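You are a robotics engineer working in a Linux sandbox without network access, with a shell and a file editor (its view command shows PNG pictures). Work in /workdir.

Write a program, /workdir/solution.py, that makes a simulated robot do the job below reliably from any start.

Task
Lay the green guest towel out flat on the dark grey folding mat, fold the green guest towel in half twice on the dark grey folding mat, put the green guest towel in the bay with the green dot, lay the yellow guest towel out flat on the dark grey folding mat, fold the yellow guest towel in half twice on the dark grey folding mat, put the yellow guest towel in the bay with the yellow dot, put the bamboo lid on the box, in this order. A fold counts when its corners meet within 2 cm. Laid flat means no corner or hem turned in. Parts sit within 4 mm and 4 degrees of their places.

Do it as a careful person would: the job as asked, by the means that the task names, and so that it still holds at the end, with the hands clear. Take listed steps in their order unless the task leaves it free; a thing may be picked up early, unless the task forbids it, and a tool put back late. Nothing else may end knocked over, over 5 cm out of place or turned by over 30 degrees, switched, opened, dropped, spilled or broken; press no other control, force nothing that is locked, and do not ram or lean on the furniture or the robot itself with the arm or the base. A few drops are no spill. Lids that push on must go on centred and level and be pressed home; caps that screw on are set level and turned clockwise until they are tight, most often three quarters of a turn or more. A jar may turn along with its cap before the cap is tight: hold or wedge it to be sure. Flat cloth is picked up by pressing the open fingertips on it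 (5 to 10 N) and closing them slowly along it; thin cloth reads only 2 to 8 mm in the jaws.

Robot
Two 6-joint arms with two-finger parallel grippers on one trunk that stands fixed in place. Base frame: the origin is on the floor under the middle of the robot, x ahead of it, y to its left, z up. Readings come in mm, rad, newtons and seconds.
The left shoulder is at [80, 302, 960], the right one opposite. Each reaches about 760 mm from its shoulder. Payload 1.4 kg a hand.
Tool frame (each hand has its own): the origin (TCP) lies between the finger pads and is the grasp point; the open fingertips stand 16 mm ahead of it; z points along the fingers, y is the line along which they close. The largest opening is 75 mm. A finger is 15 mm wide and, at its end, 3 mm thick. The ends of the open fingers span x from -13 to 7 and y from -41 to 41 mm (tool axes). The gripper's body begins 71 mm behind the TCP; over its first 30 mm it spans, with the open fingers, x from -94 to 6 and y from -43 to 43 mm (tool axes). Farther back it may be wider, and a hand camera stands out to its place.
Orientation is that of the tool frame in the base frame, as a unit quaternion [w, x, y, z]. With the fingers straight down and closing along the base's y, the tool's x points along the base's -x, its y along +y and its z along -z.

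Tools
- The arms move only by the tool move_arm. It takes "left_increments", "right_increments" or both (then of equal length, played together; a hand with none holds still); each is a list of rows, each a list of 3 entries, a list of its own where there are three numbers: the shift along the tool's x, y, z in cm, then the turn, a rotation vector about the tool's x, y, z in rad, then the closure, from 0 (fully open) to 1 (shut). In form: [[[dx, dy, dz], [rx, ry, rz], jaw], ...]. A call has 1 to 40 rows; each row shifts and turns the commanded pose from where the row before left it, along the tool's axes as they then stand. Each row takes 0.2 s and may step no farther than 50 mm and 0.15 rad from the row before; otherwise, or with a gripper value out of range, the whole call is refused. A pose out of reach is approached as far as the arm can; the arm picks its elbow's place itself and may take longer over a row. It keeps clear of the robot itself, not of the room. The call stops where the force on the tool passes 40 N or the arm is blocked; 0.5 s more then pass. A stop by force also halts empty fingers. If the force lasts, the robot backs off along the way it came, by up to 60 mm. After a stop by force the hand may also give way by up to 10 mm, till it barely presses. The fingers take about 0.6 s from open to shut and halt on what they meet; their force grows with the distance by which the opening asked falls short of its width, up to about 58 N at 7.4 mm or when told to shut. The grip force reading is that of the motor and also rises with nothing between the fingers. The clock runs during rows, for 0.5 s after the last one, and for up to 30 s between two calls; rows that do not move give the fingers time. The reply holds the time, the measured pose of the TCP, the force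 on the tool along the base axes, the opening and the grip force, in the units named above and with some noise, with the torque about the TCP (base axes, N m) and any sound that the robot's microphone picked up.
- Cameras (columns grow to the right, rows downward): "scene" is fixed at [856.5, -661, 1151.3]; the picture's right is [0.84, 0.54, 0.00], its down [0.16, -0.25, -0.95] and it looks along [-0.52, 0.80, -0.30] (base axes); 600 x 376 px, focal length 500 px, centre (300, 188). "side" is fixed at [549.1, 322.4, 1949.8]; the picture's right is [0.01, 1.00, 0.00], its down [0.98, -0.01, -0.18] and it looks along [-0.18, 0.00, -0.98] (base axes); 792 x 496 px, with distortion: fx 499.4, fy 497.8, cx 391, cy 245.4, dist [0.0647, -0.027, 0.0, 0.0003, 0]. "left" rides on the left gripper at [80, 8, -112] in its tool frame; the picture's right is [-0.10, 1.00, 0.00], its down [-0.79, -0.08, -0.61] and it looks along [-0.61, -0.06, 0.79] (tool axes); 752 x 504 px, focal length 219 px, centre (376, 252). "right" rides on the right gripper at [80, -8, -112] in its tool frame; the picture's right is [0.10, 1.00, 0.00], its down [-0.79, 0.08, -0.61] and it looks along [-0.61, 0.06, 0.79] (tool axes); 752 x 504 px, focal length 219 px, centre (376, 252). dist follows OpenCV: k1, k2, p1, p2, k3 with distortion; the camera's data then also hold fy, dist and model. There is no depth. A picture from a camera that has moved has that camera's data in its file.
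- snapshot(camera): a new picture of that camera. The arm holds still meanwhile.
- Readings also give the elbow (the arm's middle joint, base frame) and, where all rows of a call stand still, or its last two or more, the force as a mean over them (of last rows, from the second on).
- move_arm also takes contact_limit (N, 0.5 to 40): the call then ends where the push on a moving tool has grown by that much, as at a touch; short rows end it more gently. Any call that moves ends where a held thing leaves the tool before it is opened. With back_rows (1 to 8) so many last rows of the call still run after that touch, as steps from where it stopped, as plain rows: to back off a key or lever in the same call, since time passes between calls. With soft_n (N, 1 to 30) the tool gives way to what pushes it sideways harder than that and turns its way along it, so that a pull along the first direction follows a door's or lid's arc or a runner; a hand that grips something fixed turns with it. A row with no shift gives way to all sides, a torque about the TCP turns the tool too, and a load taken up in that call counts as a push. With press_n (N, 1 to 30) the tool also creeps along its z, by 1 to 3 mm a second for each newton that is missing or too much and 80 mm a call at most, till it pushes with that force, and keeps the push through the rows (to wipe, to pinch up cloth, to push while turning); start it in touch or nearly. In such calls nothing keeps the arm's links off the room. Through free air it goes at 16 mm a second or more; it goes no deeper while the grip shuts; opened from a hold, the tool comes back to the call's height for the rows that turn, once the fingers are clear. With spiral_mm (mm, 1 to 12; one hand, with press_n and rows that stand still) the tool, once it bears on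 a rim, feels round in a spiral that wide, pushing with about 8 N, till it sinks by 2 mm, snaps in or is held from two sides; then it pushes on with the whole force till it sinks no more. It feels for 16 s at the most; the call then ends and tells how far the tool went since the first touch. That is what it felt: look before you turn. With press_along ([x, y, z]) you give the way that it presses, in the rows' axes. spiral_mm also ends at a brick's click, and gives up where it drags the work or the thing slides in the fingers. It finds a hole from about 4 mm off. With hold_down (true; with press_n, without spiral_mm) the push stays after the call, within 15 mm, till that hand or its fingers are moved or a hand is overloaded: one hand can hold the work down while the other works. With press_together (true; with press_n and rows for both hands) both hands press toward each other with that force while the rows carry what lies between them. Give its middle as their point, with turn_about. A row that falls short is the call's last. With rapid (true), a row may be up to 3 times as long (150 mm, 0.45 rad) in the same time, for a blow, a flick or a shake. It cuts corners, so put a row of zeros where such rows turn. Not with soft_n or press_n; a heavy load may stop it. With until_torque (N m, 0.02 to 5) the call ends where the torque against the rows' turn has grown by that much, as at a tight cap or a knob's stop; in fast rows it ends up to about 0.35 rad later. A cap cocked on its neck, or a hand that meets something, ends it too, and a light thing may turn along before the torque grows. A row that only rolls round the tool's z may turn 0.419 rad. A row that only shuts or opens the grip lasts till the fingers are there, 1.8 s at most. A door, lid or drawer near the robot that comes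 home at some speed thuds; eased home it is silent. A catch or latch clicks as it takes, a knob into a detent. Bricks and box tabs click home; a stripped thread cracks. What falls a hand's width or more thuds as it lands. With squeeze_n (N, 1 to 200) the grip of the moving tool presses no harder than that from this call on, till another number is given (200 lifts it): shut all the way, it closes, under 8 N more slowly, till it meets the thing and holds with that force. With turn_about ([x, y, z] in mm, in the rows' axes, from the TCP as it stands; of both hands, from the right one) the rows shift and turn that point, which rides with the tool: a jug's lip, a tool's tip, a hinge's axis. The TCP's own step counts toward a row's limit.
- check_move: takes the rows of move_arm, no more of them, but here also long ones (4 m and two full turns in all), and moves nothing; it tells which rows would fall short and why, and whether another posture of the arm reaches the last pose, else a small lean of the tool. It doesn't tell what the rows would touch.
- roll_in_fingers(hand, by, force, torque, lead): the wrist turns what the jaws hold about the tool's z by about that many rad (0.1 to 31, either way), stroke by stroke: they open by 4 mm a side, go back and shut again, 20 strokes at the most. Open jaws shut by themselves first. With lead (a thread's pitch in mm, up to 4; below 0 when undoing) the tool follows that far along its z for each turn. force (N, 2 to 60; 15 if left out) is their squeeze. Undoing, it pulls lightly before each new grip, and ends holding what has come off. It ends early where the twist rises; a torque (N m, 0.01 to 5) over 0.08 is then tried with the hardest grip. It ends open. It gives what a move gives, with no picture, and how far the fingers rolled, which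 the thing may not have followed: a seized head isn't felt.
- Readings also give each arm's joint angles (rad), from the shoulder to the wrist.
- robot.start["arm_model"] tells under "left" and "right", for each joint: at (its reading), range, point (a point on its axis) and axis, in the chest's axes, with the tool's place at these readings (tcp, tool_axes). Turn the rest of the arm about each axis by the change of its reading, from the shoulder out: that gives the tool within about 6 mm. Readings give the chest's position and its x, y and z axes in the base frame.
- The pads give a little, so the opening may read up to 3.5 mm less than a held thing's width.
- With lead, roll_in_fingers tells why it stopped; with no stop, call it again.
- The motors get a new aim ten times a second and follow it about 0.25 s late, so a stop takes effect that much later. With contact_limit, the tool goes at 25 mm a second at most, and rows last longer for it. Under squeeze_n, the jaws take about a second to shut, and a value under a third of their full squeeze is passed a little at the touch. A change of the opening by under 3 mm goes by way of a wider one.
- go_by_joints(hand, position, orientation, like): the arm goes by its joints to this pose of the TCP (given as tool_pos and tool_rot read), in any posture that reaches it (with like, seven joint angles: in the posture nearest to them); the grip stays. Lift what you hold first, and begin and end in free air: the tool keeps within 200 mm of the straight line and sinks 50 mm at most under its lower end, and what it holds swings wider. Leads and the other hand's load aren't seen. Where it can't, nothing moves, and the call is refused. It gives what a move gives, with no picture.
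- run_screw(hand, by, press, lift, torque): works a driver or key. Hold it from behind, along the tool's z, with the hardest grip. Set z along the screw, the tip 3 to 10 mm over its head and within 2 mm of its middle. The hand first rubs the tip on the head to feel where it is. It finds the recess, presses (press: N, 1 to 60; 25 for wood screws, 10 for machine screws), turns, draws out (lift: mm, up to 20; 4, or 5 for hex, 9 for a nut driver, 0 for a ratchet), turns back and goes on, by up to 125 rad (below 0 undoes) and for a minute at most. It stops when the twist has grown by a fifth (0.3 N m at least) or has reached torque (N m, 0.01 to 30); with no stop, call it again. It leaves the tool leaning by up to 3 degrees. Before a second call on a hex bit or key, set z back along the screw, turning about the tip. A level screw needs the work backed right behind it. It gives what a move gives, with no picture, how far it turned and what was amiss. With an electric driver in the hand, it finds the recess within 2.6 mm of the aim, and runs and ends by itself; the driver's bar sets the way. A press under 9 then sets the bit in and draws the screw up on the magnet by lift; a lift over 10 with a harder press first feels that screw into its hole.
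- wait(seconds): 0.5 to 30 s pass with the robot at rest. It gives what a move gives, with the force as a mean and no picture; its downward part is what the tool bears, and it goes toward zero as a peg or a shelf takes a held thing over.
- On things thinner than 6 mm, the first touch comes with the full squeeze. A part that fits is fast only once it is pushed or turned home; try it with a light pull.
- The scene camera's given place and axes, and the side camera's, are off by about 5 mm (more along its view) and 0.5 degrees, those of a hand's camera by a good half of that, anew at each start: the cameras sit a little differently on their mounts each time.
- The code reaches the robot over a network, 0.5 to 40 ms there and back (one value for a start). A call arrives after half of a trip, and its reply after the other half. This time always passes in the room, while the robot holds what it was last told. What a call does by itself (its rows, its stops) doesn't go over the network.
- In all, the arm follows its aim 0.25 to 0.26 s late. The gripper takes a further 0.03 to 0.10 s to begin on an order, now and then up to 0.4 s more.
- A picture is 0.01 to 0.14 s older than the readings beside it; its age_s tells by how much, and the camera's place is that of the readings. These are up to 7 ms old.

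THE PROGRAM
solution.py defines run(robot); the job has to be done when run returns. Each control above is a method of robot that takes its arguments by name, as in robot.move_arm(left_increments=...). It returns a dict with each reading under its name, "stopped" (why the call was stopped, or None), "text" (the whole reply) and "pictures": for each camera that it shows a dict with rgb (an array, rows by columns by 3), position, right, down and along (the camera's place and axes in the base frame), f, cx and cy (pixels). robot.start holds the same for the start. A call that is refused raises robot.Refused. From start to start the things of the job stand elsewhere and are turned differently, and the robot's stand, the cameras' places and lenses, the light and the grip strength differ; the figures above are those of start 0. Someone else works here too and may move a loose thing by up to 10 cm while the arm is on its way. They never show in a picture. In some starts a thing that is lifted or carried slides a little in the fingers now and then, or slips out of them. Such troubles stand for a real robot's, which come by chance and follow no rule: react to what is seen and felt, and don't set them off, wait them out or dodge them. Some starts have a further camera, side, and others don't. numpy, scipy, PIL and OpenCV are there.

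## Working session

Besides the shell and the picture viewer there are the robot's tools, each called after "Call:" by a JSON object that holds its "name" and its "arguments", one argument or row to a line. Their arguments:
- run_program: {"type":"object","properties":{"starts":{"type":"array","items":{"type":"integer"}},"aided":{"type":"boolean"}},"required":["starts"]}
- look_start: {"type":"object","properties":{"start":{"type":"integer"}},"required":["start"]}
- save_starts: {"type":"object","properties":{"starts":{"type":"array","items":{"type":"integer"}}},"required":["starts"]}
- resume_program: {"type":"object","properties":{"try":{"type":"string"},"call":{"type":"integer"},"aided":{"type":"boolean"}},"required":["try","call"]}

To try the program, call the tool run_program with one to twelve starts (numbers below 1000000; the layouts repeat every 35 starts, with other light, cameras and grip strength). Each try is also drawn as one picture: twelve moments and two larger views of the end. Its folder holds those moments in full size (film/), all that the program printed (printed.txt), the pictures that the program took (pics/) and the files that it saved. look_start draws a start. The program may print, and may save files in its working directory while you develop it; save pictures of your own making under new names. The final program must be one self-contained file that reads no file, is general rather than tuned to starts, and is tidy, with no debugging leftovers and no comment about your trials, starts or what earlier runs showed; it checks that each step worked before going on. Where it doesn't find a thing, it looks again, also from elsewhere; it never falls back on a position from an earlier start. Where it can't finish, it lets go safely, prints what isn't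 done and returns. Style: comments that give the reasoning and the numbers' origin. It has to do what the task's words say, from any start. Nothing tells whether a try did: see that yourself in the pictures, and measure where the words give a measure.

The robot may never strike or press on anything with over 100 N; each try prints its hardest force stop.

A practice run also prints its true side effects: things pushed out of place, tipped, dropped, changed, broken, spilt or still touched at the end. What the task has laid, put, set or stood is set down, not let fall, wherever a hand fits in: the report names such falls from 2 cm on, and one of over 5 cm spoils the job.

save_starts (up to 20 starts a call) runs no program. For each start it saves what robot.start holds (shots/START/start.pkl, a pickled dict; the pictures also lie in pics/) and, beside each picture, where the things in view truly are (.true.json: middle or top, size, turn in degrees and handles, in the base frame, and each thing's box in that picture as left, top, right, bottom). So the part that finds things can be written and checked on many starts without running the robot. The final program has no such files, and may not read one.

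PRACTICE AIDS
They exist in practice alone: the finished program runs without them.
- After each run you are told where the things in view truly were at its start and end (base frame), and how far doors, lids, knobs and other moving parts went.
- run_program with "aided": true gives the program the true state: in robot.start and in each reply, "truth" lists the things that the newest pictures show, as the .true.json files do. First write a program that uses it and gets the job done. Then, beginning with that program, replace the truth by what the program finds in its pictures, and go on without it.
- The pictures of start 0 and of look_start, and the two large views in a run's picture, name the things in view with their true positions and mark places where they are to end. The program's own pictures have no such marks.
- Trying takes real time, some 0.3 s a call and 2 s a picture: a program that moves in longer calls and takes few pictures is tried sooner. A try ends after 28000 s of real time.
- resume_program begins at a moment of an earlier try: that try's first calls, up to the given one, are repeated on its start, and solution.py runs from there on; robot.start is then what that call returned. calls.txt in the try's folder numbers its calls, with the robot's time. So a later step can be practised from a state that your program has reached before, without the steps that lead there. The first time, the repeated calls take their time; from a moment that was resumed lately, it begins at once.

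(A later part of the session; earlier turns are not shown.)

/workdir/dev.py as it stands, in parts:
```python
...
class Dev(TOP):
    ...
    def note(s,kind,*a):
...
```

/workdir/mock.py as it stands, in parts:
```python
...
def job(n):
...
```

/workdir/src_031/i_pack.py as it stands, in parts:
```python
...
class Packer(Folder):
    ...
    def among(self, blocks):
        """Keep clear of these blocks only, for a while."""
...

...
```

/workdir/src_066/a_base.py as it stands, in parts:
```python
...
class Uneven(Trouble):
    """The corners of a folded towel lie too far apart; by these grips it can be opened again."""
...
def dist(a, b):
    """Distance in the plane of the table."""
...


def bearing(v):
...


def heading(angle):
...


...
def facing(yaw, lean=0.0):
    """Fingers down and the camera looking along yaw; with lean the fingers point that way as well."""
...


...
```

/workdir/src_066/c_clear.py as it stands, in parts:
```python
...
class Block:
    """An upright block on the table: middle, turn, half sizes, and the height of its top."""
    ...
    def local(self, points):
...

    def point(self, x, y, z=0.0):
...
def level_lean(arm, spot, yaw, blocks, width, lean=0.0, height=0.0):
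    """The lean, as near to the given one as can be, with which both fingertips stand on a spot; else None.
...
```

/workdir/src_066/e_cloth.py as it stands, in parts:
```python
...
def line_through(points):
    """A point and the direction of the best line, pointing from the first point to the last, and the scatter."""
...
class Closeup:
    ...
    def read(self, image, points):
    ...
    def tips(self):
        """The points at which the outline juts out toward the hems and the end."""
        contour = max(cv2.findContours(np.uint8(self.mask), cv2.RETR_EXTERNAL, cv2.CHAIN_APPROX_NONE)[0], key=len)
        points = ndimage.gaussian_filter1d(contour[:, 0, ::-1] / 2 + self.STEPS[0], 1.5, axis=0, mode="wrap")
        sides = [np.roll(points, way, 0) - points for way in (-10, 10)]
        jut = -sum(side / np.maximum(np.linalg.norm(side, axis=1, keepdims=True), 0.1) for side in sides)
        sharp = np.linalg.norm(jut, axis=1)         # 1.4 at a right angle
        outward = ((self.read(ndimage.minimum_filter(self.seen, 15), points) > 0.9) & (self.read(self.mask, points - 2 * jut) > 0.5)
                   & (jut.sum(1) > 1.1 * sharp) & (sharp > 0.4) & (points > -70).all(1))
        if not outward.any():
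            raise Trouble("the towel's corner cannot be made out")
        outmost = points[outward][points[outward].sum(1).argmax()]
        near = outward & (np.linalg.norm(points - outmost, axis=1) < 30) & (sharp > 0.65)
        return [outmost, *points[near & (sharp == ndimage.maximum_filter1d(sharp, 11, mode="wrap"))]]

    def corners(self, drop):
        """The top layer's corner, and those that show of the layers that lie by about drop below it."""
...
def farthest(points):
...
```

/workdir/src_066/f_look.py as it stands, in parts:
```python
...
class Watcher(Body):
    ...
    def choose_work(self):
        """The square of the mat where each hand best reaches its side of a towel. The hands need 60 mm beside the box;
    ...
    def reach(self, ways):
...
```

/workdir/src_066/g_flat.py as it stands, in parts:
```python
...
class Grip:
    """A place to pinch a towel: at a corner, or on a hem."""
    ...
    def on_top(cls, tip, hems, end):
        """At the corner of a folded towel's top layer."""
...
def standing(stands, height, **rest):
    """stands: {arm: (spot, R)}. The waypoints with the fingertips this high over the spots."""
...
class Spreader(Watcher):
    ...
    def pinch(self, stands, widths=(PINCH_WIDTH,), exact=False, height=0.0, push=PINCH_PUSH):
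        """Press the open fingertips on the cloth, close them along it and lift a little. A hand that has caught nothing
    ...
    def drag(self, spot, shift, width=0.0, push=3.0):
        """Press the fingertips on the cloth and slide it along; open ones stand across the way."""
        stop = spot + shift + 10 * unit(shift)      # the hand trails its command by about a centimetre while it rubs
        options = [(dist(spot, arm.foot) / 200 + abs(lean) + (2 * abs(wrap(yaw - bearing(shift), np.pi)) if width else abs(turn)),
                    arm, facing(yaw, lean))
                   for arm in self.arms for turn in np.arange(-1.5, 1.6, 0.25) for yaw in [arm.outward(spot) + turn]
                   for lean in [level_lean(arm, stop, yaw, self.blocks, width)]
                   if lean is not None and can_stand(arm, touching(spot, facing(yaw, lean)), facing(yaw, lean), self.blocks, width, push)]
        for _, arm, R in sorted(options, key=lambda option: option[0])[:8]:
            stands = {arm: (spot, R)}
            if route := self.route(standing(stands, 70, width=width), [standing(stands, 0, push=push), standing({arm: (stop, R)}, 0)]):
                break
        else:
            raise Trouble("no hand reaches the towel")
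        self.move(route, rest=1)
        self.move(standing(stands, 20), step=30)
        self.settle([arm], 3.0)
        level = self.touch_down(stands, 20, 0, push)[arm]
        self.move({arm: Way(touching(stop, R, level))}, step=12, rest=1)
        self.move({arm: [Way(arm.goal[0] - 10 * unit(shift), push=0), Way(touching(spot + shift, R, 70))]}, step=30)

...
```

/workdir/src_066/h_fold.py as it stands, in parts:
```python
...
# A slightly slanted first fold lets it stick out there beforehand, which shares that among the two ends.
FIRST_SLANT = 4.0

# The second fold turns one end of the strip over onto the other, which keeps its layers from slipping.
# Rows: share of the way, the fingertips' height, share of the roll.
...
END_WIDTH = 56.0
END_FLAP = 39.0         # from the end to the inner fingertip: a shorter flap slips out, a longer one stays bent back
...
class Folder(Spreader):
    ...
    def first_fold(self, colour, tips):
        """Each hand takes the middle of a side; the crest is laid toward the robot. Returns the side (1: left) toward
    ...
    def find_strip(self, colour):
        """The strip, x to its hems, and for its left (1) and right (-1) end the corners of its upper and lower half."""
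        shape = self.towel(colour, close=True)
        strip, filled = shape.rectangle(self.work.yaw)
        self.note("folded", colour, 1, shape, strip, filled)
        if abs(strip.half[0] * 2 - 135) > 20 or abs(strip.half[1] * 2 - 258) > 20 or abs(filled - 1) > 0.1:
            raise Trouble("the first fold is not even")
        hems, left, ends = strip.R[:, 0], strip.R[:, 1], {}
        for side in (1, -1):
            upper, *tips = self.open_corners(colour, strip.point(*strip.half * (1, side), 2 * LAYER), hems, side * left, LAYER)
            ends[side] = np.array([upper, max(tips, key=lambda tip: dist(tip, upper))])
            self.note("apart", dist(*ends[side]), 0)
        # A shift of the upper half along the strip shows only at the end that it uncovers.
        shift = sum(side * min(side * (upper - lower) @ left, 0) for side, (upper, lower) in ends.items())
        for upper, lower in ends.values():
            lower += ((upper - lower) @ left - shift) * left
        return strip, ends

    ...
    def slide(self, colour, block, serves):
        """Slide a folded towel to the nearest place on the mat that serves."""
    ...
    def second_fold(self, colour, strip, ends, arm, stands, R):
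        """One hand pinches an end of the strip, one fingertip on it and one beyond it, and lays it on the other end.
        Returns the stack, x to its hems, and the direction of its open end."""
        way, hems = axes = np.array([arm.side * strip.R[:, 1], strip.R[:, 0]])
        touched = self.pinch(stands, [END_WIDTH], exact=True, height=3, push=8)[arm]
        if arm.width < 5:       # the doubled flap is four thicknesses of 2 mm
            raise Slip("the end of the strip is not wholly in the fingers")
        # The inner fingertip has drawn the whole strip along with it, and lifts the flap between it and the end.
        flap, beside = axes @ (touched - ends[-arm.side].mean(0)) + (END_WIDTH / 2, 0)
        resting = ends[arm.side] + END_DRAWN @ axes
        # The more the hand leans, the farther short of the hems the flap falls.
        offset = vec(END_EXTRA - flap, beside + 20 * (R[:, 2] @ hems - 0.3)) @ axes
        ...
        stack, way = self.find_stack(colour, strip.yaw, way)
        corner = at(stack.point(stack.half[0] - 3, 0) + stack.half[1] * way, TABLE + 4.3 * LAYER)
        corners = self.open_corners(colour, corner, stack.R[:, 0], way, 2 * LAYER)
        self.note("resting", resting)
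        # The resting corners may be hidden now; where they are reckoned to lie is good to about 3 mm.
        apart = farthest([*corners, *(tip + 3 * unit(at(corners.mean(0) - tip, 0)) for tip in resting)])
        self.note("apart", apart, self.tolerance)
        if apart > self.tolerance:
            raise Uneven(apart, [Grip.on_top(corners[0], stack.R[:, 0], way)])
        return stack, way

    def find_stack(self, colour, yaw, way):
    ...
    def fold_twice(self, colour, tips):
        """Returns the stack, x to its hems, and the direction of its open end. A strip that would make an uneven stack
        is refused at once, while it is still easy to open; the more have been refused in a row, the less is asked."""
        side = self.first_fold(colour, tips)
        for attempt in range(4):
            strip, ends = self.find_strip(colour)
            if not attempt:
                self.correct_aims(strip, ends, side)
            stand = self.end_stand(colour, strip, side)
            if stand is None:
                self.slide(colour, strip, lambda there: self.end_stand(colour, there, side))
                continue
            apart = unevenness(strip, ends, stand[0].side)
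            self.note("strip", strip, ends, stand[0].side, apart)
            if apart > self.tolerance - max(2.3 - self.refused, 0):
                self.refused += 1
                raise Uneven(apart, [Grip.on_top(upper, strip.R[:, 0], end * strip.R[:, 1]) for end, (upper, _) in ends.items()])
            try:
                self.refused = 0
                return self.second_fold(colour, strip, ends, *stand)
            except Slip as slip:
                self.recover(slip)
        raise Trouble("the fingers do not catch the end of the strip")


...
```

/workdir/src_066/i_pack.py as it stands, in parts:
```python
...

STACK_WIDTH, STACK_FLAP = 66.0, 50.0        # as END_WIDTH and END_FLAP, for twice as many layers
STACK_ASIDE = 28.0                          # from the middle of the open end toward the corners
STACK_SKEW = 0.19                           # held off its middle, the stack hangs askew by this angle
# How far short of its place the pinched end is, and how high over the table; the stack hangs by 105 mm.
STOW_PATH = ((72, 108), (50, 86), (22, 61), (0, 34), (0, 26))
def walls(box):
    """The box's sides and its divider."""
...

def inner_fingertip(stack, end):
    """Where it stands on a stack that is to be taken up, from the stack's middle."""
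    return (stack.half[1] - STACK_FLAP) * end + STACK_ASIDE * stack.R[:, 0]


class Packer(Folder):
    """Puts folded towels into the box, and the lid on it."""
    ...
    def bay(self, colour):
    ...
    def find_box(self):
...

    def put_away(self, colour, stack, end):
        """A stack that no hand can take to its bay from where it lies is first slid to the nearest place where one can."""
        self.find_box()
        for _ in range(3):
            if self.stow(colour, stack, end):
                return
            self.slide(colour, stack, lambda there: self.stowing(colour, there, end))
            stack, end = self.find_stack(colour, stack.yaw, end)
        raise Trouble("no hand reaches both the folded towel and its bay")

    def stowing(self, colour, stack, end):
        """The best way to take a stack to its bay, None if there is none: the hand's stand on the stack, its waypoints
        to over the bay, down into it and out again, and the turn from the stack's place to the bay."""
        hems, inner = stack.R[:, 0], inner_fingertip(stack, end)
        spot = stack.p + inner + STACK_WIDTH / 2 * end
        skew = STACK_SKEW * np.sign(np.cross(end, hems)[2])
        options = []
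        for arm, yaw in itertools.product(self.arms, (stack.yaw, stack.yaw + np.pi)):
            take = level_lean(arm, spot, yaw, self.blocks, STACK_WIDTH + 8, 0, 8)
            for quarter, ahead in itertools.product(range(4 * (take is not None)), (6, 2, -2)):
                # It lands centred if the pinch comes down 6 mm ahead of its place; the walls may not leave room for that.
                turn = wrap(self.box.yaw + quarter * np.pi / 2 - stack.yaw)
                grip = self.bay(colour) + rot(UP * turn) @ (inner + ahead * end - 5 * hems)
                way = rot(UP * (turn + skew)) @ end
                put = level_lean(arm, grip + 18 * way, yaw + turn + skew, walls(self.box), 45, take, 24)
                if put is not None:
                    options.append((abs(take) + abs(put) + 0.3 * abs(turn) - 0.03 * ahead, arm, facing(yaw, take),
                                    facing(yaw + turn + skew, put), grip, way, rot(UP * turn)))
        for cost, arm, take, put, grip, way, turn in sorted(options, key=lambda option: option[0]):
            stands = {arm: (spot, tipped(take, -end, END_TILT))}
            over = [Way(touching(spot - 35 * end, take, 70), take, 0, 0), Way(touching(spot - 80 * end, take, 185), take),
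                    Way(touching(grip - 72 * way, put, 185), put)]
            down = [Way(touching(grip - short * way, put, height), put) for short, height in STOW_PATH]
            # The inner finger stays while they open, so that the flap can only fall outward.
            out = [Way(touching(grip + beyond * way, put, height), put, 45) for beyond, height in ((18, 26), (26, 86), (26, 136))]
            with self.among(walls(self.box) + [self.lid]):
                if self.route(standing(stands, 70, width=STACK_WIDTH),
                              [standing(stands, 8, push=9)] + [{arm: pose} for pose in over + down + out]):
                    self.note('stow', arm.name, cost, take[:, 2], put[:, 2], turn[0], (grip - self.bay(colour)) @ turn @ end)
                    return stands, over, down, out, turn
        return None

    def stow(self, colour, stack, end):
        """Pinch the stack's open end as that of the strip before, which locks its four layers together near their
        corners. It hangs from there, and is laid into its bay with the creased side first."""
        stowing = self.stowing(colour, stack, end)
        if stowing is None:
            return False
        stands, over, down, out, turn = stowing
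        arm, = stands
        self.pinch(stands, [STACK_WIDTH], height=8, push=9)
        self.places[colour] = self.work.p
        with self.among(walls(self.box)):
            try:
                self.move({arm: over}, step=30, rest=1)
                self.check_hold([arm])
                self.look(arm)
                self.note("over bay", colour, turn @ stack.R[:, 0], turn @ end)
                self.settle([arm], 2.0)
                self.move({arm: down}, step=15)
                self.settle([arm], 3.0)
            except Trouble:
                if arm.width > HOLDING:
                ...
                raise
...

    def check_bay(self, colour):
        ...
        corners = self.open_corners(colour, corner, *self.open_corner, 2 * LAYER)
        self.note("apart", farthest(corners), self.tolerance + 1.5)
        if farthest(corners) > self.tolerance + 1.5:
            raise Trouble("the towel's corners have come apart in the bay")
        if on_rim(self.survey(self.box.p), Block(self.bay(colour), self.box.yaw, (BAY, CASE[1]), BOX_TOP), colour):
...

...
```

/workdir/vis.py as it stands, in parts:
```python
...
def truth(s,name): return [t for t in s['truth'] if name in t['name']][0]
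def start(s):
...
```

```bash
cd /workdir && python - <<'E'
import re
def sub(f,a,b,n=1):
    s=open(f).read(); assert s.count(a)>=1,(f,a); open(f,'w').write(s.replace(a,b) if n==0 else s.replace(a,b,n))
sub('src/e_cloth.py',"axis=1) < 30) & (sharp > 0.65)","axis=1) < 65) & (sharp > 0.65)")
# hidden lower corner of the strip
sub('src/h_fold.py',"""            ends[side] = np.array([upper, max(tips, key=lambda tip: dist(tip, upper))])
""","""            lower = max(tips, key=lambda tip: dist(tip, upper))
            if dist(upper, lower) < 3.5:        # the upper half hides the lower one, which has what is left of the side
                lower = lower - max(0, 2 * np.cross(upper - crease, along)[2] - HALVES) * hems
            ends[side] = np.array([upper, lower])
""")
sub('src/h_fold.py',"""        hems, left, ends = strip.R[:, 0], strip.R[:, 1], {}
""","""        hems, left, ends = strip.R[:, 0], strip.R[:, 1], {}
        crease, along, _ = line_through(shape.side(strip.yaw + np.pi)[::-1])
""")
sub('src/h_fold.py',"""FIRST_SLANT = 4.0
""","""FIRST_SLANT = 4.0
HALVES = 240.0          # the two halves together, seen from above: the crease takes up the rest of the side
""")
f='src/i_pack.py'
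sub(f,"""STACK_WIDTH, STACK_FLAP = 66.0, 50.0        # as END_WIDTH and END_FLAP, for twice as many layers
STACK_ASIDE = 28.0                          # from the middle of the open end toward the corners
STACK_SKEW = 0.19                           # held off its middle, the stack hangs askew by this angle
""","""# From the stack's open end to the inner fingertip, and from the bottom layer's end, which slips out under 37 mm.
STACK_FLAP, BOTTOM_FLAP = 50.0, 43.0
STACK_BEYOND = 16.0     # the outer fingertip stands this far beyond the end
STACK_ASIDE = 28.0      # from the middle of the open end toward the corners
STACK_SKEW = 0.19       # held off its middle, the stack hangs askew by this angle
STACK_HELD = 7.85       # the jaws read less than this if a layer is missing from the doubled flap
""")
sub(f,'''def inner_fingertip(stack, end):
    """Where it stands on a stack that is to be taken up, from the stack's middle."""
    return (stack.half[1] - STACK_FLAP) * end + STACK_ASIDE * stack.R[:, 0]


''','')
sub(f,'''    def put_away(self, colour, stack, end):
        """A stack that no hand can take to its bay from where it lies is first slid to the nearest place where one can."""
        self.find_box()
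        for _ in range(3):
            if self.stow(colour, stack, end):
                return
            self.slide(colour, stack, lambda there: self.stowing(colour, there, end))
''','''    def put_away(self, colour, stack, end, short):
        """A stack that no hand can take to its bay from where it lies is first slid to the nearest place where one can.
        Its bottom layer ends by short before its open end."""
        flap = np.clip(BOTTOM_FLAP + short, STACK_FLAP, OPEN - 11)
        self.find_box()
        for _ in range(3):
            if self.stow(colour, stack, end, flap):
                return
            self.slide(colour, stack, lambda there: self.stowing(colour, there, end, flap))
''')
sub(f,'''    def stowing(self, colour, stack, end):
        """The best way to take a stack to its bay, None if there is none: the hand's stand on the stack, its waypoints
        to over the bay, down into it and out again, and the turn from the stack's place to the bay."""
        hems, inner = stack.R[:, 0], inner_fingertip(stack, end)
        spot = stack.p + inner + STACK_WIDTH / 2 * end
''','''    def stowing(self, colour, stack, end, flap):
        """The best way to take a stack to its bay, None if there is none: the hand's stand on the stack and its opening,
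        its waypoints to over the bay, down into it and out again, and the turn from the stack's place to the bay.
        The hand keeps its lean on the way, or the layers would twist in the pinch."""
        hems, width = stack.R[:, 0], min(flap + STACK_BEYOND, OPEN)
        inner = (stack.half[1] - flap) * end + STACK_ASIDE * hems       # the inner fingertip, from the stack's middle
        spot = stack.p + inner + width / 2 * end
''')
sub(f,'''            take = level_lean(arm, spot, yaw, self.blocks, STACK_WIDTH + 8, 0, 8)
            for quarter, ahead in itertools.product(range(4 * (take is not None)), (6, 2, -2)):''','''            least = level_lean(arm, spot, yaw, self.blocks, OPEN, 0, 8)
            for quarter, ahead in itertools.product(range(4 * (least is not None)), (6, 2, -2)):''')
sub(f,'''walls(self.box), 45, take, 24)
                if put is not None:
                    options.append((abs(take) + abs(put) + 0.3 * abs(turn) - 0.03 * ahead, arm, facing(yaw, take),
                                    facing(yaw + turn + skew, put), grip, way, rot(UP * turn)))''','''walls(self.box), 45, least, 24)
                if put is not None and abs((take := level_lean(arm, spot, yaw, self.blocks, OPEN, put, 8)) - put) < 0.16:
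                    options.append((abs(take) + 3 * abs(take - put) + 0.3 * abs(turn) - 0.03 * ahead, arm, facing(yaw, take),
                                    facing(yaw + turn + skew, put), grip, way, rot(UP * turn)))''')
sub(f,"standing(stands, 70, width=STACK_WIDTH)","standing(stands, 70, width=width)")
sub(f,"return stands, over, down, out, turn","return stands, width, over, down, out, turn")
sub(f,"def stow(self, colour, stack, end):","def stow(self, colour, stack, end, flap):")
sub(f,"""        stowing = self.stowing(colour, stack, end)
""","""        stowing = self.stowing(colour, stack, end, flap)
""")
sub(f,"""        stands, over, down, out, turn = stowing
        arm, = stands
        self.pinch(stands, [STACK_WIDTH], height=8, push=9)
        self.places[colour] = self.work.p
        with self.among(walls(self.box)):
            try:
""","""        stands, width, over, down, out, turn = stowing
        arm, = stands
        self.note("flap", float(flap))
        self.pinch(stands, [width], height=8, push=9)
        self.places[colour] = self.work.p
        with self.among(walls(self.box)):
            try:
""")
sub(f,"""        self.note("apart", farthest(corners), self.tolerance + 1.5)
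        if farthest(corners) > self.tolerance + 1.5:
            raise""","""        # Four layers this thick do not meet within 10 mm: if they seem to, the lower ones lie hidden, and likely far off.
        apart = farthest(corners) if farthest(corners) > 10 else 25
        self.note("apart", apart, self.tolerance + 1.5)
        if apart > self.tolerance + 1.5:
            raise""")
f='src/h_fold.py'
sub(f,'''        Returns the stack, x to its hems, and the direction of its open end."""
        way, hems''','''        Returns the stack, x to its hems, the direction of its open end, and by how much its bottom layer is short of that."""
        way, hems''')
sub(f,"""            raise Uneven(apart, [Grip.on_top(corners[0], stack.R[:, 0], way)])
        return stack, way
""","""            raise Uneven(apart, [Grip.on_top(corners[0], stack.R[:, 0], way)])
        return stack, way, stack.half[1] - ((resting - stack.p) @ way).min()
""")
sub(f,'''        """Returns the stack, x to its hems, and the direction of its open end. A strip that would make an uneven stack
        is refused at once, while it is still easy to open; the more have been refused in a row, the less is asked."""''','''        """Returns what second_fold does. A strip that would make an uneven stack is refused at once, while it is still
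        easy to open; the more have been refused in a row, the less is asked."""''')
E
cat > t14.py <<'E'
from mock import *
import sys
from multiprocessing import Pool
def one(n):
  j=job(n); out=[]; j.robot.hold=4; notes=[]; j.note=lambda *a:notes.append(a)
  if j.box.local(j.mat.point(-100,0))[0]>0: j.box=Block(j.box.p,j.box.yaw+np.pi,CASE,BOX_TOP)
  for col in COLOURS:
    j.waiting='yellow' if col=='green' else None; j.work=j.choose_work(); r='%s'%col[0]
    N,E=heading(j.work.yaw),heading(j.work.yaw+np.pi/2); j.robot.hold=4
    side=j.first_fold(col,np.array([j.work.point(127*x,127*y) for x,y in((1,1),(-1,1),(-1,-1),(1,-1))]))
    p=j.places.get(col,j.work.p); r+=' s%s side %d '%(p[:2].round().astype(int).tolist(),side)
    j.reach({})
    for sd in (side,-side):
      st=j.stowing(col,Block(p+sd*43*E+3*N,j.work.yaw,(71,64),TABLE),sd*E,56)
      a=notes[-1] if st else None
      r+=' | %+d '%sd+('%s take %.2f put %.2f turn %3d ahead %d'%(a[1][0],np.arccos(-a[3][2]),np.arccos(-a[4][2]),-np.degrees(bearing(a[5])),a[6]-8) if st else '-'*39)
    out.append(r)
  return '\n'.join(str(n).ljust(3)+str(j.mat.p[:2].astype(int)).ljust(12)+o for o in out)
with Pool(2) as P: print('\n'.join(P.map(one,map(int,sys.argv[1:]))))
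E
python - <<'E'
import sys; sys.path.insert(0,'/workdir')
import os; os.chdir('/workdir')
import vis,collections
d=collections.defaultdict(list)
for n in range(1,35):
    s=vis.start(n); d[tuple(vis.truth(s,'folding mat')['top'][:2])].append(n)
print(dict(d))
E
```

```text
{(465.0, -95.0): [1, 3, 4, 18, 28, 33], (415.0, 5.0): [2], (415.0, -45.0): [5, 8, 17], (415.0, -95.0): [6], (465.0, 5.0): [7, 13, 23, 25], (415.0, -145.0): [9, 22, 26, 27, 30, 32], (365.0, -95.0): [10], (365.0, -145.0): [11], (465.0, -45.0): [12, 19, 34], (365.0, 5.0): [14], (365.0, -45.0): [15, 31], (465.0, -145.0): [16, 21, 24, 29], (515.0, -95.0): [20]}
```

```bash
cd /workdir && time timeout 500 python t14.py 1 2 5 6 7 9 10 11 12 14 15 16 20
```

```text
1  [465 -95]   g s[438, -10] side 1  | +1 l take 0.00 put 0.00 turn   0 ahead 6 | -1 l take 0.45 put 0.45 turn   0 ahead 5
1  [465 -95]   y s[438, -10] side 1  | +1 l take 0.22 put 0.22 turn   0 ahead 6 | -1 l take 0.45 put 0.45 turn   0 ahead 5
2  [415   5]   g s[468, 70] side 1  | +1 l take 0.00 put 0.00 turn   0 ahead 6 | -1 l take 0.30 put 0.30 turn   0 ahead 5
2  [415   5]   y s[438, 0] side 1  | +1 l take 0.08 put 0.08 turn   0 ahead 6 | -1 l take 0.45 put 0.45 turn   0 ahead 5
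5  [415 -45]   g s[438, 30] side 1  | +1 l take 0.00 put 0.00 turn   0 ahead 6 | -1 l take 0.30 put 0.30 turn   0 ahead 5
5  [415 -45]   y s[438, 0] side 1  | +1 l take 0.00 put 0.00 turn   0 ahead 6 | -1 l take 0.45 put 0.45 turn   0 ahead 5
6  [415 -95]   g s[438, -10] side 1  | +1 l take 0.00 put 0.00 turn   0 ahead 6 | -1 l take 0.45 put 0.45 turn   0 ahead 5
6  [415 -95]   y s[438, -10] side 1  | +1 l take 0.00 put 0.00 turn   0 ahead 6 | -1 l take 0.45 put 0.45 turn   0 ahead 5
7  [465   5]   g s[468, 70] side 1  | +1 l take 0.00 put 0.00 turn   0 ahead 6 | -1 l take 0.30 put 0.30 turn   0 ahead 5
7  [465   5]   y s[438, 0] side 1  | +1 l take 0.22 put 0.22 turn   0 ahead 6 | -1 l take 0.45 put 0.45 turn   0 ahead 5
9  [ 415 -145] g s[458, -50] side -1  | -1 r take 0.53 put 0.53 turn   0 ahead 5 | +1 l take 0.15 put 0.15 turn   0 ahead 6
9  [ 415 -145] y s[458, -50] side -1  | -1 l take 0.75 put 0.75 turn   0 ahead 1 | +1 l take 0.15 put 0.15 turn   0 ahead 6
10 [365 -95]   g s[438, -10] side 1  | +1 l take 0.00 put 0.00 turn   0 ahead 6 | -1 l take 0.45 put 0.45 turn -90 ahead 6
10 [365 -95]   y s[438, -10] side 1  | +1 l take 0.00 put 0.00 turn   0 ahead 6 | -1 l take 0.45 put 0.45 turn   0 ahead 5
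11 [ 365 -145] g s[458, -50] side -1  | -1 r take 0.60 put 0.60 turn  90 ahead 5 | +1 l take 0.15 put 0.15 turn   0 ahead 6
11 [ 365 -145] y s[458, -50] side -1  | -1 l take 0.75 put 0.75 turn   0 ahead 1 | +1 l take 0.15 put 0.15 turn   0 ahead 6
12 [465 -45]   g s[438, 30] side 1  | +1 l take 0.00 put 0.00 turn   0 ahead 6 | -1 l take 0.30 put 0.30 turn   0 ahead 5
12 [465 -45]   y s[438, 0] side 1  | +1 l take 0.22 put 0.22 turn   0 ahead 6 | -1 l take 0.45 put 0.45 turn   0 ahead 5
14 [365   5]   g s[468, 70] side 1  | +1 l take 0.00 put 0.00 turn   0 ahead 6 | -1 l take 0.30 put 0.22 turn   0 ahead 5
14 [365   5]   y s[438, 0] side 1  | +1 l take 0.00 put 0.00 turn   0 ahead 6 | -1 l take 0.45 put 0.45 turn   0 ahead 5
15 [365 -45]   g s[438, 30] side 1  | +1 l take 0.00 put 0.00 turn   0 ahead 6 | -1 l take 0.30 put 0.22 turn   0 ahead 5
15 [365 -45]   y s[438, 0] side 1  | +1 l take 0.00 put 0.00 turn   0 ahead 6 | -1 l take 0.45 put 0.45 turn   0 ahead 5
16 [ 465 -145] g s[458, -50] side -1  | -1 r take 0.60 put 0.60 turn   0 ahead 5 | +1 l take 0.15 put 0.15 turn   0 ahead 6
16 [ 465 -145] y s[458, -50] side -1  | -1 l take 0.75 put 0.75 turn   0 ahead 1 | +1 l take 0.22 put 0.22 turn   0 ahead 6
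20 [515 -95]   g s[438, -10] side 1  | +1 l take 0.00 put 0.00 turn   0 ahead 6 | -1 l take 0.45 put 0.45 turn   0 ahead 5
20 [515 -95]   y s[438, -10] side 1  | +1 l take 0.45 put 0.45 turn   0 ahead 6 | -1 l take 0.45 put 0.45 turn   0 ahead 5
real	0m14.544s
user	0m26.981s
sys	0m0.079s
```

```bash
cd /workdir && sed -i '/^STACK_HELD/d' src/i_pack.py && grep -E -B3 -A2 "stopped|no hand" runs/066_*/log.txt | grep -v "^--" | sed 's/runs.066_start//; s/.log.txt//' | cut -c1-260
```

```text
141-[1228/222.3]    aims 10.32 8.32
141-[1229/222.3]    PAIRS L [-8, 14, 2] R [7, 14, 4] low [130, 47] [-134, 44]
141-[1229/222.3]    strip side 1 L [7.7, -13.3] R [7.7, 14.4] uneven 15.81 tol 19
141:[1245/230.9] #188 L 3 [430, -130, 766] F [-0.5, 0.0, 0.4] w 56.8 0.1 stopped in row 3 (left hand): the force on the tool passed its limit at 40 N (the readings are from after the stop); the commanded pose is now the mea
141:[1248/231.8]    touch a move ended early: stopped in row 3 (left hand): the force on the tool passed its limit at 40 N (the readings are from after the stop); the commanded pose is now the measured one
141-[1275/238.2]    pinch 56.0 [('l', 6.8)]
141-[1296/241.8]    top      tip [27, -26, 77] lean 0.46 e [81, 73, -2, -12] n [26, 39, 38, 11] z [10, 11, 90, 90] seen-true [-7.0, 2.0] seen-end [-14.0, 7.0]
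141-[1733/330.1]    trouble the towel is not in the fingers
141-[1761/337.8] SHAPE 8 #268 green area 0.41 whole open 0.39 top 785 at [-24, -4]
141-[1761/337.8]    choice 0.0 c1:32 h2:43
141:[1795/345.6] #276 L 7 [422, 86, 762] F [-0.4, 0.3, 5.3] w 19.4 1.1 R 7 [413, -72, 770] F [-1.3, -0.9, 8.0] w 19.0 2.9 stopped in row 3 (right hand): the held thing left the tool; the commanded pose is now the measured one
141:[1834/351.3]    closing a move ended early: stopped in row 3 (right hand): the held thing left the tool; the commanded pose is now the measured one
141-[1857/354.7]    pinch 32.0 [('l', 0.0), ('r', 7.5)]
141-[1936/362.1]    pinch 41.0 [('l', 3.4)]
141-[2035/369.4]    taut 231.89 266.18 -1.0
141-[2130/380.5] SHAPE 9 #298 green area 0.52 whole open 0.46 top 776 at [75, -45]
141-[2130/380.5]    choice 0.0 c3:27 h0:34
141:[2177/388.4] #306 L 7 [450, -84, 769] F [-0.8, 1.4, 7.9] w 19.0 0.0 R 7 [538, -200, 763] F [0.2, 0.3, 6.7] w 19.4 1.9 stopped in row 3 (left hand): the held thing left the tool; the commanded pose is now the measured one
141:[2191/389.7]    closing a move ended early: stopped in row 3 (left hand): the held thing left the tool; the commanded pose is now the measured one
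141-[2223/392.6]    pinch 32.0 [('l', 5.8), ('r', 3.7)]
141-[2286/397.4]    taut 157.66 184.87 1.0
141-[2368/409.0]    choice 0.0 c1:22 c2:31
141-[2371/409.0]    refused 10.59
141-[2373/409.0]    refused 16.78
141:[2418/419.5] #331 L 7 [316, 112, 763] F [-0.5, 0.0, 7.3] w 12.9 3.6 R 7 [475, 101, 769] F [-0.1, -0.4, 7.4] w 13.6 0.0 stopped in row 4 (right hand): the held thing left the tool; the commanded pose is now the measured one
141:[2466/425.2]    closing a move ended early: stopped in row 4 (right hand): the held thing left the tool; the commanded pose is now the measured one
141-[2494/428.2]    pinch 32.0 [('l', 3.7), ('r', 3.1)]
141:[2517/431.2] #335 L 21 [344, 117, 951] F [1.6, -0.4, 1.4] w 3.7 6.7 R 21 [459, 5, 954] F [1.2, 0.5, 0.7] w 0.0 39.5 stopped in row 13 (right hand): the held thing left the tool; the commanded pose is now the measured one
141:[2522/432.1]    trouble a move ended early: stopped in row 13 (right hand): the held thing left the tool; the commanded pose is now the measured one
141-[2572/441.2] SHAPE 11 #347 green area 0.29 whole open 0.27 top 806 at [-97, 94]
141-[2572/441.2]    choice 0.0 c0:35 h3:39
143-[95/21.7] mat [-1.0, 17.0] 0.0 work [-40.0, 75.0] 0 towel box [-0.2, 1.5] 0.04 lid [0.8, 2.0] 0.18 fits [220, 226, 129, 163, 170, 205, 112, 113, 205, 216]
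143-[106/25.5] SHAPE 1 #23 green area 0.45 whole open 0.42 top 794 at [112, 58]
143-[124/29.9] ROOM #31 yellow area 0.56 depth 74.12
143:[184/41.6] #41 R 2 [292, -155, 770] F [0.0, 0.1, -0.4] w 0.0 32.4 stopped in row 2 (right hand): the held thing left the tool; the commanded pose is now the measured one
143:[187/42.5]    closing a move ended early: stopped in row 2 (right hand): the held thing left the tool; the commanded pose is now the measured one
143-[190/43.4]    pinch 32.0 [('r', 0.0)]
143:[268/56.3] #49 R 2 [292, -156, 771] F [-0.2, 0.1, 0.2] w 0.0 20.0 stopped in row 2 (right hand): the held thing left the tool; the commanded pose is now the measured one
143:[270/57.3]    closing a move ended early: stopped in row 2 (right hand): the held thing left the tool; the commanded pose is now the measured one
143-[271/58.2]    pinch 41.0 [('r', 0.0)]
143-[301/66.8]    pinch 55.0 [('r', 4.6)]
143-[654/114.7] SHAPE 3 #87 green area 1.02 whole open 0.95 top 760 far-left-near-right [251, 223, 258, 249] diag 338 356 at [7, 15]
143-[706/127.6] SHAPE 4 #102 green area 1.04 PART open 0.98 top 756 far-left-near-right [257, 229, 256, 251] diag 346 356 at [28, 27]
143-[745/139.2] SHAPE 5 #114 green area 1.07 whole open 1.0 top 749 far-left-near-right [256, 250, 256, 254] diag 363 356 at [14, 4]
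143:[808/152.3] #128 L 7 [472, 99, 765] F [-0.7, 0.2, 8.2] w 8.2 0.3 R 7 [431, -111, 763] F [-0.4, -0.1, 7.7] w 8.4 3.6 stopped in row 5 (left hand): the held thing left the tool; the commanded pose is now the measured one
143:[818/153.4]    closing a move ended early: stopped in row 5 (left hand): the held thing left the tool; the commanded pose is now the measured one
143-[849/156.3]    pinch 55.0 [('l', 3.6), ('r', 5.3)]
143-[856/156.3]    pinched: corners along closing line [-123, -99, 100, 99] miss [-2, 1] [1, 0]
143-[1481/282.4]    taut 218.53 252.86 -1.0
143-[1540/294.3] SHAPE 11 #246 green area 1.00 whole open 0.95 top 763 at [-12, -12]
143-[1540/294.3]    choice 0.0 c2:32 c1:32
143:[1589/305.8] #256 L 2 [292, 68, 770] F [-0.5, 1.1, 0.1] w 0.0 39.0 R 2 [312, -136, 769] F [-0.6, 0.1, 0.8] w 2.9 54.0 stopped in row 2 (left hand): the held thing left the tool; the commanded pose is now the measured one
143:[1596/306.7]    closing a move ended early: stopped in row 2 (left hand): the held thing left the tool; the commanded pose is now the measured one
143-[1602/307.6]    pinch 32.0 [('l', 0.0), ('r', 2.9)]
143-[1639/314.4]    pinch 41.0 [('l', 3.2)]
143-[2518/473.7] SHAPE 13 #379 green area 0.42 PART open 0.41 top 789 at [-63, 91]
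143-[2518/473.7]    choice 0.0 c1:68 c0:32
143-[2615/489.0]    pinch 32.0 [('l', 3.2), ('r', 3.4)]
143:[2632/490.7] #390 L 12 [436, 78, 878] F [2.1, -0.9, 0.0] w 0.0 31.7 R 12 [359, -17, 876] F [2.1, 0.1, 0.1] w 3.4 53.8 stopped in row 6 (left hand): the held thing left the tool; the commanded pose is now the measured one
143:[2639/491.6]    trouble a move ended early: stopped in row 6 (left hand): the held thing left the tool; the commanded pose is now the measured one
143-[2681/500.3] SHAPE 14 #402 green area 0.48 PART open 0.47 top 783 at [-75, 47]
143-[2681/500.3]    choice 0.0 c0:33 c2:27
145-[76/17.0] mat [1.0, -1.0] -1.5 work [10.0, 55.0] 0 towel box [-0.2, 1.7] 0.11 lid [0.9, 0.7] 0.21 fits [236, 238, 131, 125, 188, 175, 93, 125, 194, 227]
145-[86/20.5] SHAPE 1 #23 green area 0.44 whole open 0.41 top 795 at [15, 70]
145-[95/23.1] ROOM #27 yellow area 0.48 depth 62.5
145:[185/37.5] #35 R 2 [474, -97, 769] F [-0.3, 0.7, -0.5] w 0.0 41.7 stopped in row 2 (right hand): the held thing left the tool; the commanded pose is now the measured one
145:[186/38.4]    closing a move ended early: stopped in row 2 (right hand): the held thing left the tool; the commanded pose is now the measured one
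145-[189/39.3]    pinch 32.0 [('r', 0.0)]
145-[215/46.3]    pinch 41.0 [('r', 3.0)]
145-[1415/257.9]    strip side 1 L [10.7, -14.4] R [10.7, 6.6] uneven 17.9 tol 19
145-[1415/257.9]    trouble the towel's corners lie 18 mm apart
145-[1415/257.9]    choice 0.0 c0:100 c3:93
145:[1459/270.8] #217 L 7 [462, 136, 768] F [-0.2, -0.2, 5.8] w 4.1 52.7 R 7 [462, -50, 770] F [-0.4, -0.0, 6.9] w 4.9 0.6 stopped in row 5 (right hand): the held thing left the tool; the commanded pose is now the measured one
145:[1467/271.9]    closing a move ended early: stopped in row 5 (right hand): the held thing left the tool; the commanded pose is now the measured one
145-[1486/274.8]    pinch 32.0 [('l', 4.3), ('r', 0.0)]
145-[1544/281.4]    pinch 41.0 [('r', 1.9)]
145-[2109/379.4]    taut 188.31 217.89 1.0
145-[2200/388.9] SHAPE 11 #305 green area 1.02 whole open 0.96 top 759 far-left-near-right [256, 258, 213, 256] diag 359 336 at [18, 14]
145-[2260/402.2] SHAPE 12 #320 green area 1.04 PART open 0.98 top 757 far-left-near-right [257, 259, 221, 257] diag 361 342 at [-1, 38]
145:[2260/402.2]    trouble no hand reaches the towel
145-[2281/408.9] SHAPE 13 #330 green area 1.04 PART open 0.98 top 757 far-left-near-right [258, 260, 221, 257] diag 362 342 at [-1, 38]
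145-[2281/408.9]    unpucker 16
151-[1229/164.1]    taut 226.88 260.91 -1.0
151-[1290/174.0] SHAPE 5 #136 green area 1.03 whole open 0.98 top 758 at [2, -3]
151-[1290/174.0]    choice 0.0 c0:32 c3:32
151:[1328/186.0] #147 L 2 [291, 29, 772] F [0.0, 0.1, 0.6] w 0.0 38.3 R 2 [495, 36, 768] F [-0.5, -0.3, 0.0] w 0.0 35.4 stopped in row 2 (left hand): the held thing left the tool; the commanded pose is now the measured one
151:[1331/186.9]    closing a move ended early: stopped in row 2 (left hand): the held thing left the tool; the commanded pose is now the measured one
151-[1334/187.9]    pinch 32.0 [('l', 0.0), ('r', 0.0)]
151-[1387/200.1]    pinch 41.0 [('l', 3.7), ('r', 3.6)]
153-[779/141.1]    trouble the towel's corners lie 17 mm apart
153-[779/141.1]    choice 0.0 c3:80 c2:51
153-[863/158.0]    pinch 32.0 [('l', 0.0), ('r', 3.6)]
153:[915/163.6] #120 L 7 [501, 179, 768] F [-0.6, -0.0, 5.3] w 6.1 3.3 stopped in row 5 (left hand): the held thing left the tool; the commanded pose is now the measured one
153:[929/164.7]    closing a move ended early: stopped in row 5 (left hand): the held thing left the tool; the commanded pose is now the measured one
153-[963/167.6]    pinch 41.0 [('l', 3.6)]
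153-[1010/173.1]    taut 210.37 237.56 -1.0
157-[1867/325.3]    taut 217.56 255.14 1.0
157-[1916/334.6] SHAPE 10 #250 green area 0.81 whole open 0.76 top 758 at [-29, 8]
157-[1916/334.6]    choice 0.0 c2:31 c3:30
157:[1962/346.5] #260 L 2 [446, 160, 764] F [0.3, 0.3, 0.4] w 0.0 45.3 R 2 [458, -46, 768] F [-0.7, 0.0, 0.2] w 3.4 59.1 stopped in row 2 (left hand): the held thing left the tool; the commanded pose is now the measured one
157:[1968/347.4]    closing a move ended early: stopped in row 2 (left hand): the held thing left the tool; the commanded pose is now the measured one
157-[1975/348.3]    pinch 32.0 [('l', 0.0), ('r', 3.4)]
157-[2019/354.2]    pinch 41.0 [('l', 3.4)]
157-[2438/409.1]    choice 0.0 c1:37 c0:35
157-[2570/424.8]    pinch 32.0 [('l', 5.0), ('r', 2.0)]
157-[2619/430.8]    taut 222.99 254.32 1.0
157:[2638/432.9] #326 L 22 [557, 162, 970] F [-5.3, 0.6, -1.4] w 4.8 11.4 R 22 [558, -79, 993] F [-5.6, -2.9, -2.5] w 0.0 45.1 stopped in row 8 (right hand): the held thing left the tool; the commanded pose is now the measured one
157:[2645/433.8]    trouble a move ended early: stopped in row 8 (right hand): the held thing left the tool; the commanded pose is now the measured one
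157-[2700/441.4] SHAPE 13 #334 green area 0.26 whole open 0.23 top 795 at [168, 97]
157-[2700/441.4]    choice 0.0 c1:12 c2:62
159-[658/113.8] SHAPE 5 #100 green area 0.69 whole open 0.66 top 775 at [-31, -8]
159-[658/113.8]    choice 0.0 c3:31 h2:59
159-[665/113.8]    refused 14.24
159:[749/130.2] #115 L 2 [334, 143, 769] F [0.4, 0.5, -0.4] w 6.6 17.4 R 2 [472, 92, 773] F [0.8, 0.3, -0.6] w 0.0 43.9 stopped in row 2 (right hand): the held thing left the tool; the commanded pose is now the measured one
159:[756/131.1]    closing a move ended early: stopped in row 2 (right hand): the held thing left the tool; the commanded pose is now the measured one
159-[765/132.1]    pinch 32.0 [('l', 6.6), ('r', 0.0)]
159-[829/139.4]    pinch 41.0 [('r', 3.1)]
159-[1440/272.9]    choice 0.0 c1:31 h2:72
159-[1441/272.9]    choice 0.0 c1:31 h2:49
159-[1441/272.9]    choice 0.0 c3:45
159:[1483/282.6] #244 R 7 [271, -224, 766] F [-1.6, -0.6, 9.0] w 18.5 0.0 stopped in row 3 (right hand): the held thing left the tool; the commanded pose is now the measured one
159:[1494/283.9]    closing a move ended early: stopped in row 3 (right hand): the held thing left the tool; the commanded pose is now the measured one
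159-[1516/286.8]    pinch 32.0 [('r', 6.4)]
159-[1582/299.1] SHAPE 9 #254 yellow area 0.41 whole open 0.4 top 780 at [-57, -57]
159-[1978/383.9]    strip side 1 L [6.7, -20.2] R [6.7, -1.4] uneven 21.3 tol 19
159-[1978/383.9]    trouble the towel's corners lie 21 mm apart
159-[1978/383.9]    choice 0.0 c1:118 c0:93
159:[2029/394.6] #328 L 7 [440, 114, 767] F [0.0, -0.2, 4.9] w 4.6 0.1 R 7 [451, -81, 770] F [-1.1, -0.4, 6.5] w 6.6 2.8 stopped in row 5 (left hand): the held thing left the tool; the commanded pose is now the measured one
159:[2038/395.7]    closing a move ended early: stopped in row 5 (left hand): the held thing left the tool; the commanded pose is now the measured one
159-[2065/398.6]    pinch 32.0 [('l', 0.0), ('r', 4.0)]
159-[2188/411.0]    pinch 41.0 [('l', 3.7)]
159-[2529/466.0]    aims 6.13 6.55
159-[2531/466.0]    PAIRS L [3, -2, 6] R [3, 11, 4] low [126, 55] [-133, 42]
159-[2531/466.0]    strip side 1 L [2.1, -4.6] R [2.1, 1.7] uneven 15.37 tol 19
159:[2558/475.8] #385 L 3 [432, -115, 773] F [3.2, -3.2, -0.7] w 56.1 0.0 stopped in row 3 (left hand): the force on the tool passed its limit at 40 N (the readings are from after the stop); the commanded pose is now the mea
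159:[2563/476.6]    touch a move ended early: stopped in row 3 (left hand): the force on the tool passed its limit at 40 N (the readings are from after the stop); the commanded pose is now the measured one
159-[2623/482.9]    pinch 56.0 [('l', 5.5)]
159-[2661/486.4]    top      tip [35, -33, 74] lean 0.37 e [75, 78, 3, -6] n [42, 41, 34, 20] z [3, 9, 93, 82] seen-true [-1.0, -0.0] seen-end [3.0, 2.0]
162-[257/48.0]    pinch 41.0 [('r', 3.8)]
162-[342/59.8] SHAPE 2 #52 green area 0.44 whole open 0.4 top 796 at [17, 67]
162-[342/59.8]    choice 0.0 c2:34 c3:19
162:[391/69.5] #61 L 7 [509, 64, 768] F [0.1, 0.2, 6.1] w 5.3 4.7 R 7 [428, -91, 762] F [-0.1, -0.1, 6.3] w 5.7 5.0 stopped in row 5 (left hand): the held thing left the tool; the commanded pose is now the measured one
162:[421/75.2]    closing a move ended early: stopped in row 5 (left hand): the held thing left the tool; the commanded pose is now the measured one
162-[437/78.0]    pinch 32.0 [('l', 3.4), ('r', 5.7)]
162-[466/83.8]    taut 203.06 236.01 -1.0
162-[2043/374.1]    pinch 55.0 [('r', 5.3)]
162-[2153/385.6] SHAPE 8 #282 yellow area 0.50 whole open 0.49 top 777 at [-91, -46]
162-[2153/385.6]    choice 0.0 c3:32 c0:55
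162:[2266/402.4] #292 L 7 [380, -25, 769] F [0.0, -0.3, 5.7] w 6.8 2.2 R 7 [367, -163, 761] F [-0.3, 0.0, 6.4] w 6.1 0.1 stopped in row 5 (left hand): the held thing left the tool; the commanded pose is now the measured one
162:[2319/408.1]    closing a move ended early: stopped in row 5 (left hand): the held thing left the tool; the commanded pose is now the measured one
162-[2352/411.0]    pinch 32.0 [('l', 4.2), ('r', 0.0)]
162-[2461/423.6]    pinch 41.0 [('r', 3.0)]
162-[2574/437.4] SHAPE 9 #312 yellow area 0.99 whole open 0.93 top 760 far-left-near-right [221, 263, 256, 250] diag 342 357 at [9, 28]
162-[2635/450.7] SHAPE 10 #327 yellow area 1.02 whole open 0.97 top 759 far-left-near-right [229, 266, 257, 254] diag 356 356 at [20, 42]
162-[2674/460.8] SHAPE 11 #337 yellow area 1.07 whole open 1.0 top 747 far-left-near-right [253, 255, 258, 255] diag 359 363 at [37, 28]
162:[2725/473.2] #351 L 7 [448, 71, 768] F [0.1, 0.3, 8.1] w 9.9 21.1 R 7 [476, -146, 760] F [-0.8, -0.3, 7.1] w 9.9 0.0 stopped in row 5 (right hand): the held thing left the tool; the commanded pose is now the measured one
162:[2743/474.7]    closing a move ended early: stopped in row 5 (right hand): the held thing left the tool; the commanded pose is now the measured one
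162-[2776/477.5]    pinch 55.0 [('l', 4.6), ('r', 3.4)]
162-[2780/477.5]    pinched: corners along closing line [109, -99, -123, 104] miss [1, -1] [-3, -1]
167-[1359/245.2]    pinch 32.0 [('l', 2.3), ('r', 4.0)]
167-[1402/250.4]    taut 214.36 239.65 -1.0
167-[1455/260.3] SHAPE 6 #190 green area 1.05 whole open 1.0 top 748 far-left-near-right [258, 253, 259, 255] diag 364 362 at [1, -2]
167:[1524/278.7] #204 L 7 [433, 51, 763] F [-1.6, 1.0, 8.3] w 9.2 2.4 R 7 [444, -170, 764] F [-0.3, -0.2, 7.7] w 8.9 0.0 stopped in row 5 (right hand): the held thing left the tool; the commanded pose is now the measured one
167:[1531/279.8]    closing a move ended early: stopped in row 5 (right hand): the held thing left the tool; the commanded pose is now the measured one
167-[1552/282.7]    pinch 55.0 [('l', 5.9), ('r', 4.3)]
167-[1558/282.7]    pinched: corners along closing line [-105, -112, 90, 103] miss [0, 1] [-5, -2]
167-[1657/307.3]    strip side -1 L [-10.8, 11.2] R [-10.8, -22.0] uneven 24.45 tol 19
167-[1657/307.3]    trouble the towel's corners lie 24 mm apart
167-[1657/307.3]    choice 0.0 c3:70 c2:93
167:[1690/318.2] #235 L 7 [483, 41, 768] F [-0.1, 0.3, 7.0] w 5.3 0.3 R 7 [462, -158, 766] F [-0.5, 0.0, 7.0] w 6.6 2.5 stopped in row 5 (left hand): the held thing left the tool; the commanded pose is now the measured one
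167:[1696/319.4]    closing a move ended early: stopped in row 5 (left hand): the held thing left the tool; the commanded pose is now the measured one
167-[1711/322.2]    pinch 32.0 [('l', 0.0), ('r', 3.6)]
167-[1769/329.2]    pinch 41.0 [('l', 3.3)]
167-[2078/395.6]    trouble the towel's corners lie 20 mm apart
167-[2078/395.6]    choice 0.0 c3:72 c2:93
167-[2216/412.8]    pinch 32.0 [('l', 4.0), ('r', 4.6)]
167:[2270/418.8] #308 L 2 [403, 69, 1005] F [1.3, -1.0, -0.4] w 0.0 45.3 R 2 [404, -182, 1004] F [-1.4, 0.8, -0.5] w 4.6 16.0 stopped in row 2 (left hand): the held thing left the tool; the commanded pose is now the measured one
167:[2278/419.7]    trouble a move ended early: stopped in row 2 (left hand): the held thing left the tool; the commanded pose is now the measured one
167-[2336/428.2] SHAPE 9 #316 green area 0.30 whole open 0.28 top 800 at [-53, -107]
167-[2336/428.2]    choice 0.0 c1:34 c0:48
167-[2518/451.8] SHAPE 10 #333 green area 0.48 whole open 0.47 top 792 at [-11, -58]
167-[2518/451.8]    choice 0.0 c3:34 h2:84
167-[2525/451.8]    refused 8.45
167:[2590/462.1] #346 L 7 [517, -82, 768] F [-2.0, 1.7, 6.9] w 5.6 2.2 R 7 [401, -166, 773] F [-2.3, -0.4, 9.7] w 5.0 3.3 stopped in row 5 (right hand): the held thing left the tool; the commanded pose is now the measured one
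167:[2600/463.2]    closing a move ended early: stopped in row 5 (right hand): the held thing left the tool; the commanded pose is now the measured one
167-[2632/466.1]    pinch 32.0 [('l', 3.3), ('r', 2.6)]
167-[2701/472.6]    taut 181.26 216.67 -1.0
170-[1822/323.0]    aims 7.56 7.42
170-[1823/323.0]    PAIRS L [-3, 4, 11] R [-2, 3, 7] low [129, 50] [-129, 52]
170-[1823/323.0]    strip side -1 L [-1.7, 6.5] R [-1.7, 1.4] uneven 16.47 tol 19
170:[1836/330.9] #282 R 3 [459, 76, 766] F [-2.5, -0.6, 0.5] w 56.1 0.2 stopped in row 3 (right hand): the force on the tool passed its limit at 40 N (the readings are from after the stop); the commanded pose is now the me
170:[1839/331.8]    touch a move ended early: stopped in row 3 (right hand): the force on the tool passed its limit at 40 N (the readings are from after the stop); the commanded pose is now the measured one
170-[1858/335.6]    pinch 56.0 [('r', 6.9)]
170-[1891/339.1]    top      tip [31, -31, 76] lean 0.28 e [73, 75, 15, -4] n [32, 35, 32, 20] z [3, 10, 99, 98] seen-true [-2.0, 5.0] seen-end [-3.0, -1.0]
173-[687/132.8]    strip side 1 L [0.1, 2.3] R [0.1, 1.8] uneven 16.97 tol 19
173-[687/132.8]    trouble the towel's corners lie 17 mm apart
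173-[687/132.8]    choice 0.0 c3:121 c2:64
173:[745/145.3] #125 L 7 [462, 94, 766] F [-0.6, -0.0, 6.8] w 5.1 2.3 R 7 [482, -106, 766] F [-0.4, -0.1, 6.7] w 6.2 2.8 stopped in row 5 (left hand): the held thing left the tool; the commanded pose is now the measured one
173:[757/146.4]    closing a move ended early: stopped in row 5 (left hand): the held thing left the tool; the commanded pose is now the measured one
173-[792/149.3]    pinch 32.0 [('l', 2.4), ('r', 3.8)]
173-[842/154.4]    taut 210.83 239.12 -1.0
173-[1177/215.8]    aims 10.0 8.28
173-[1178/215.8]    PAIRS L [8, -13, 3] R [6, 13, 4] low [122, 63] [-135, 44]
173-[1178/215.8]    strip side 1 L [7.6, -13.7] R [7.6, 13.9] uneven 15.64 tol 19
173:[1205/226.6] #191 L 3 [440, -124, 763] F [0.3, -0.3, 0.4] w 55.9 0.4 stopped in row 3 (left hand): the force on the tool passed its limit at 40 N (the readings are from after the stop); the commanded pose is now the mea
173:[1209/227.5]    touch a move ended early: stopped in row 3 (left hand): the force on the tool passed its limit at 40 N (the readings are from after the stop); the commanded pose is now the measured one
173-[1236/232.8]    pinch 56.0 [('l', 6.8)]
173-[1257/236.3]    top      tip [28, -24, 77] lean 0.45 e [78, 84, -1, -12] n [36, 24, 35, 10] z [9, 12, 92, 98] seen-true [-1.0, 3.0] seen-end [-2.0, 7.0]
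```

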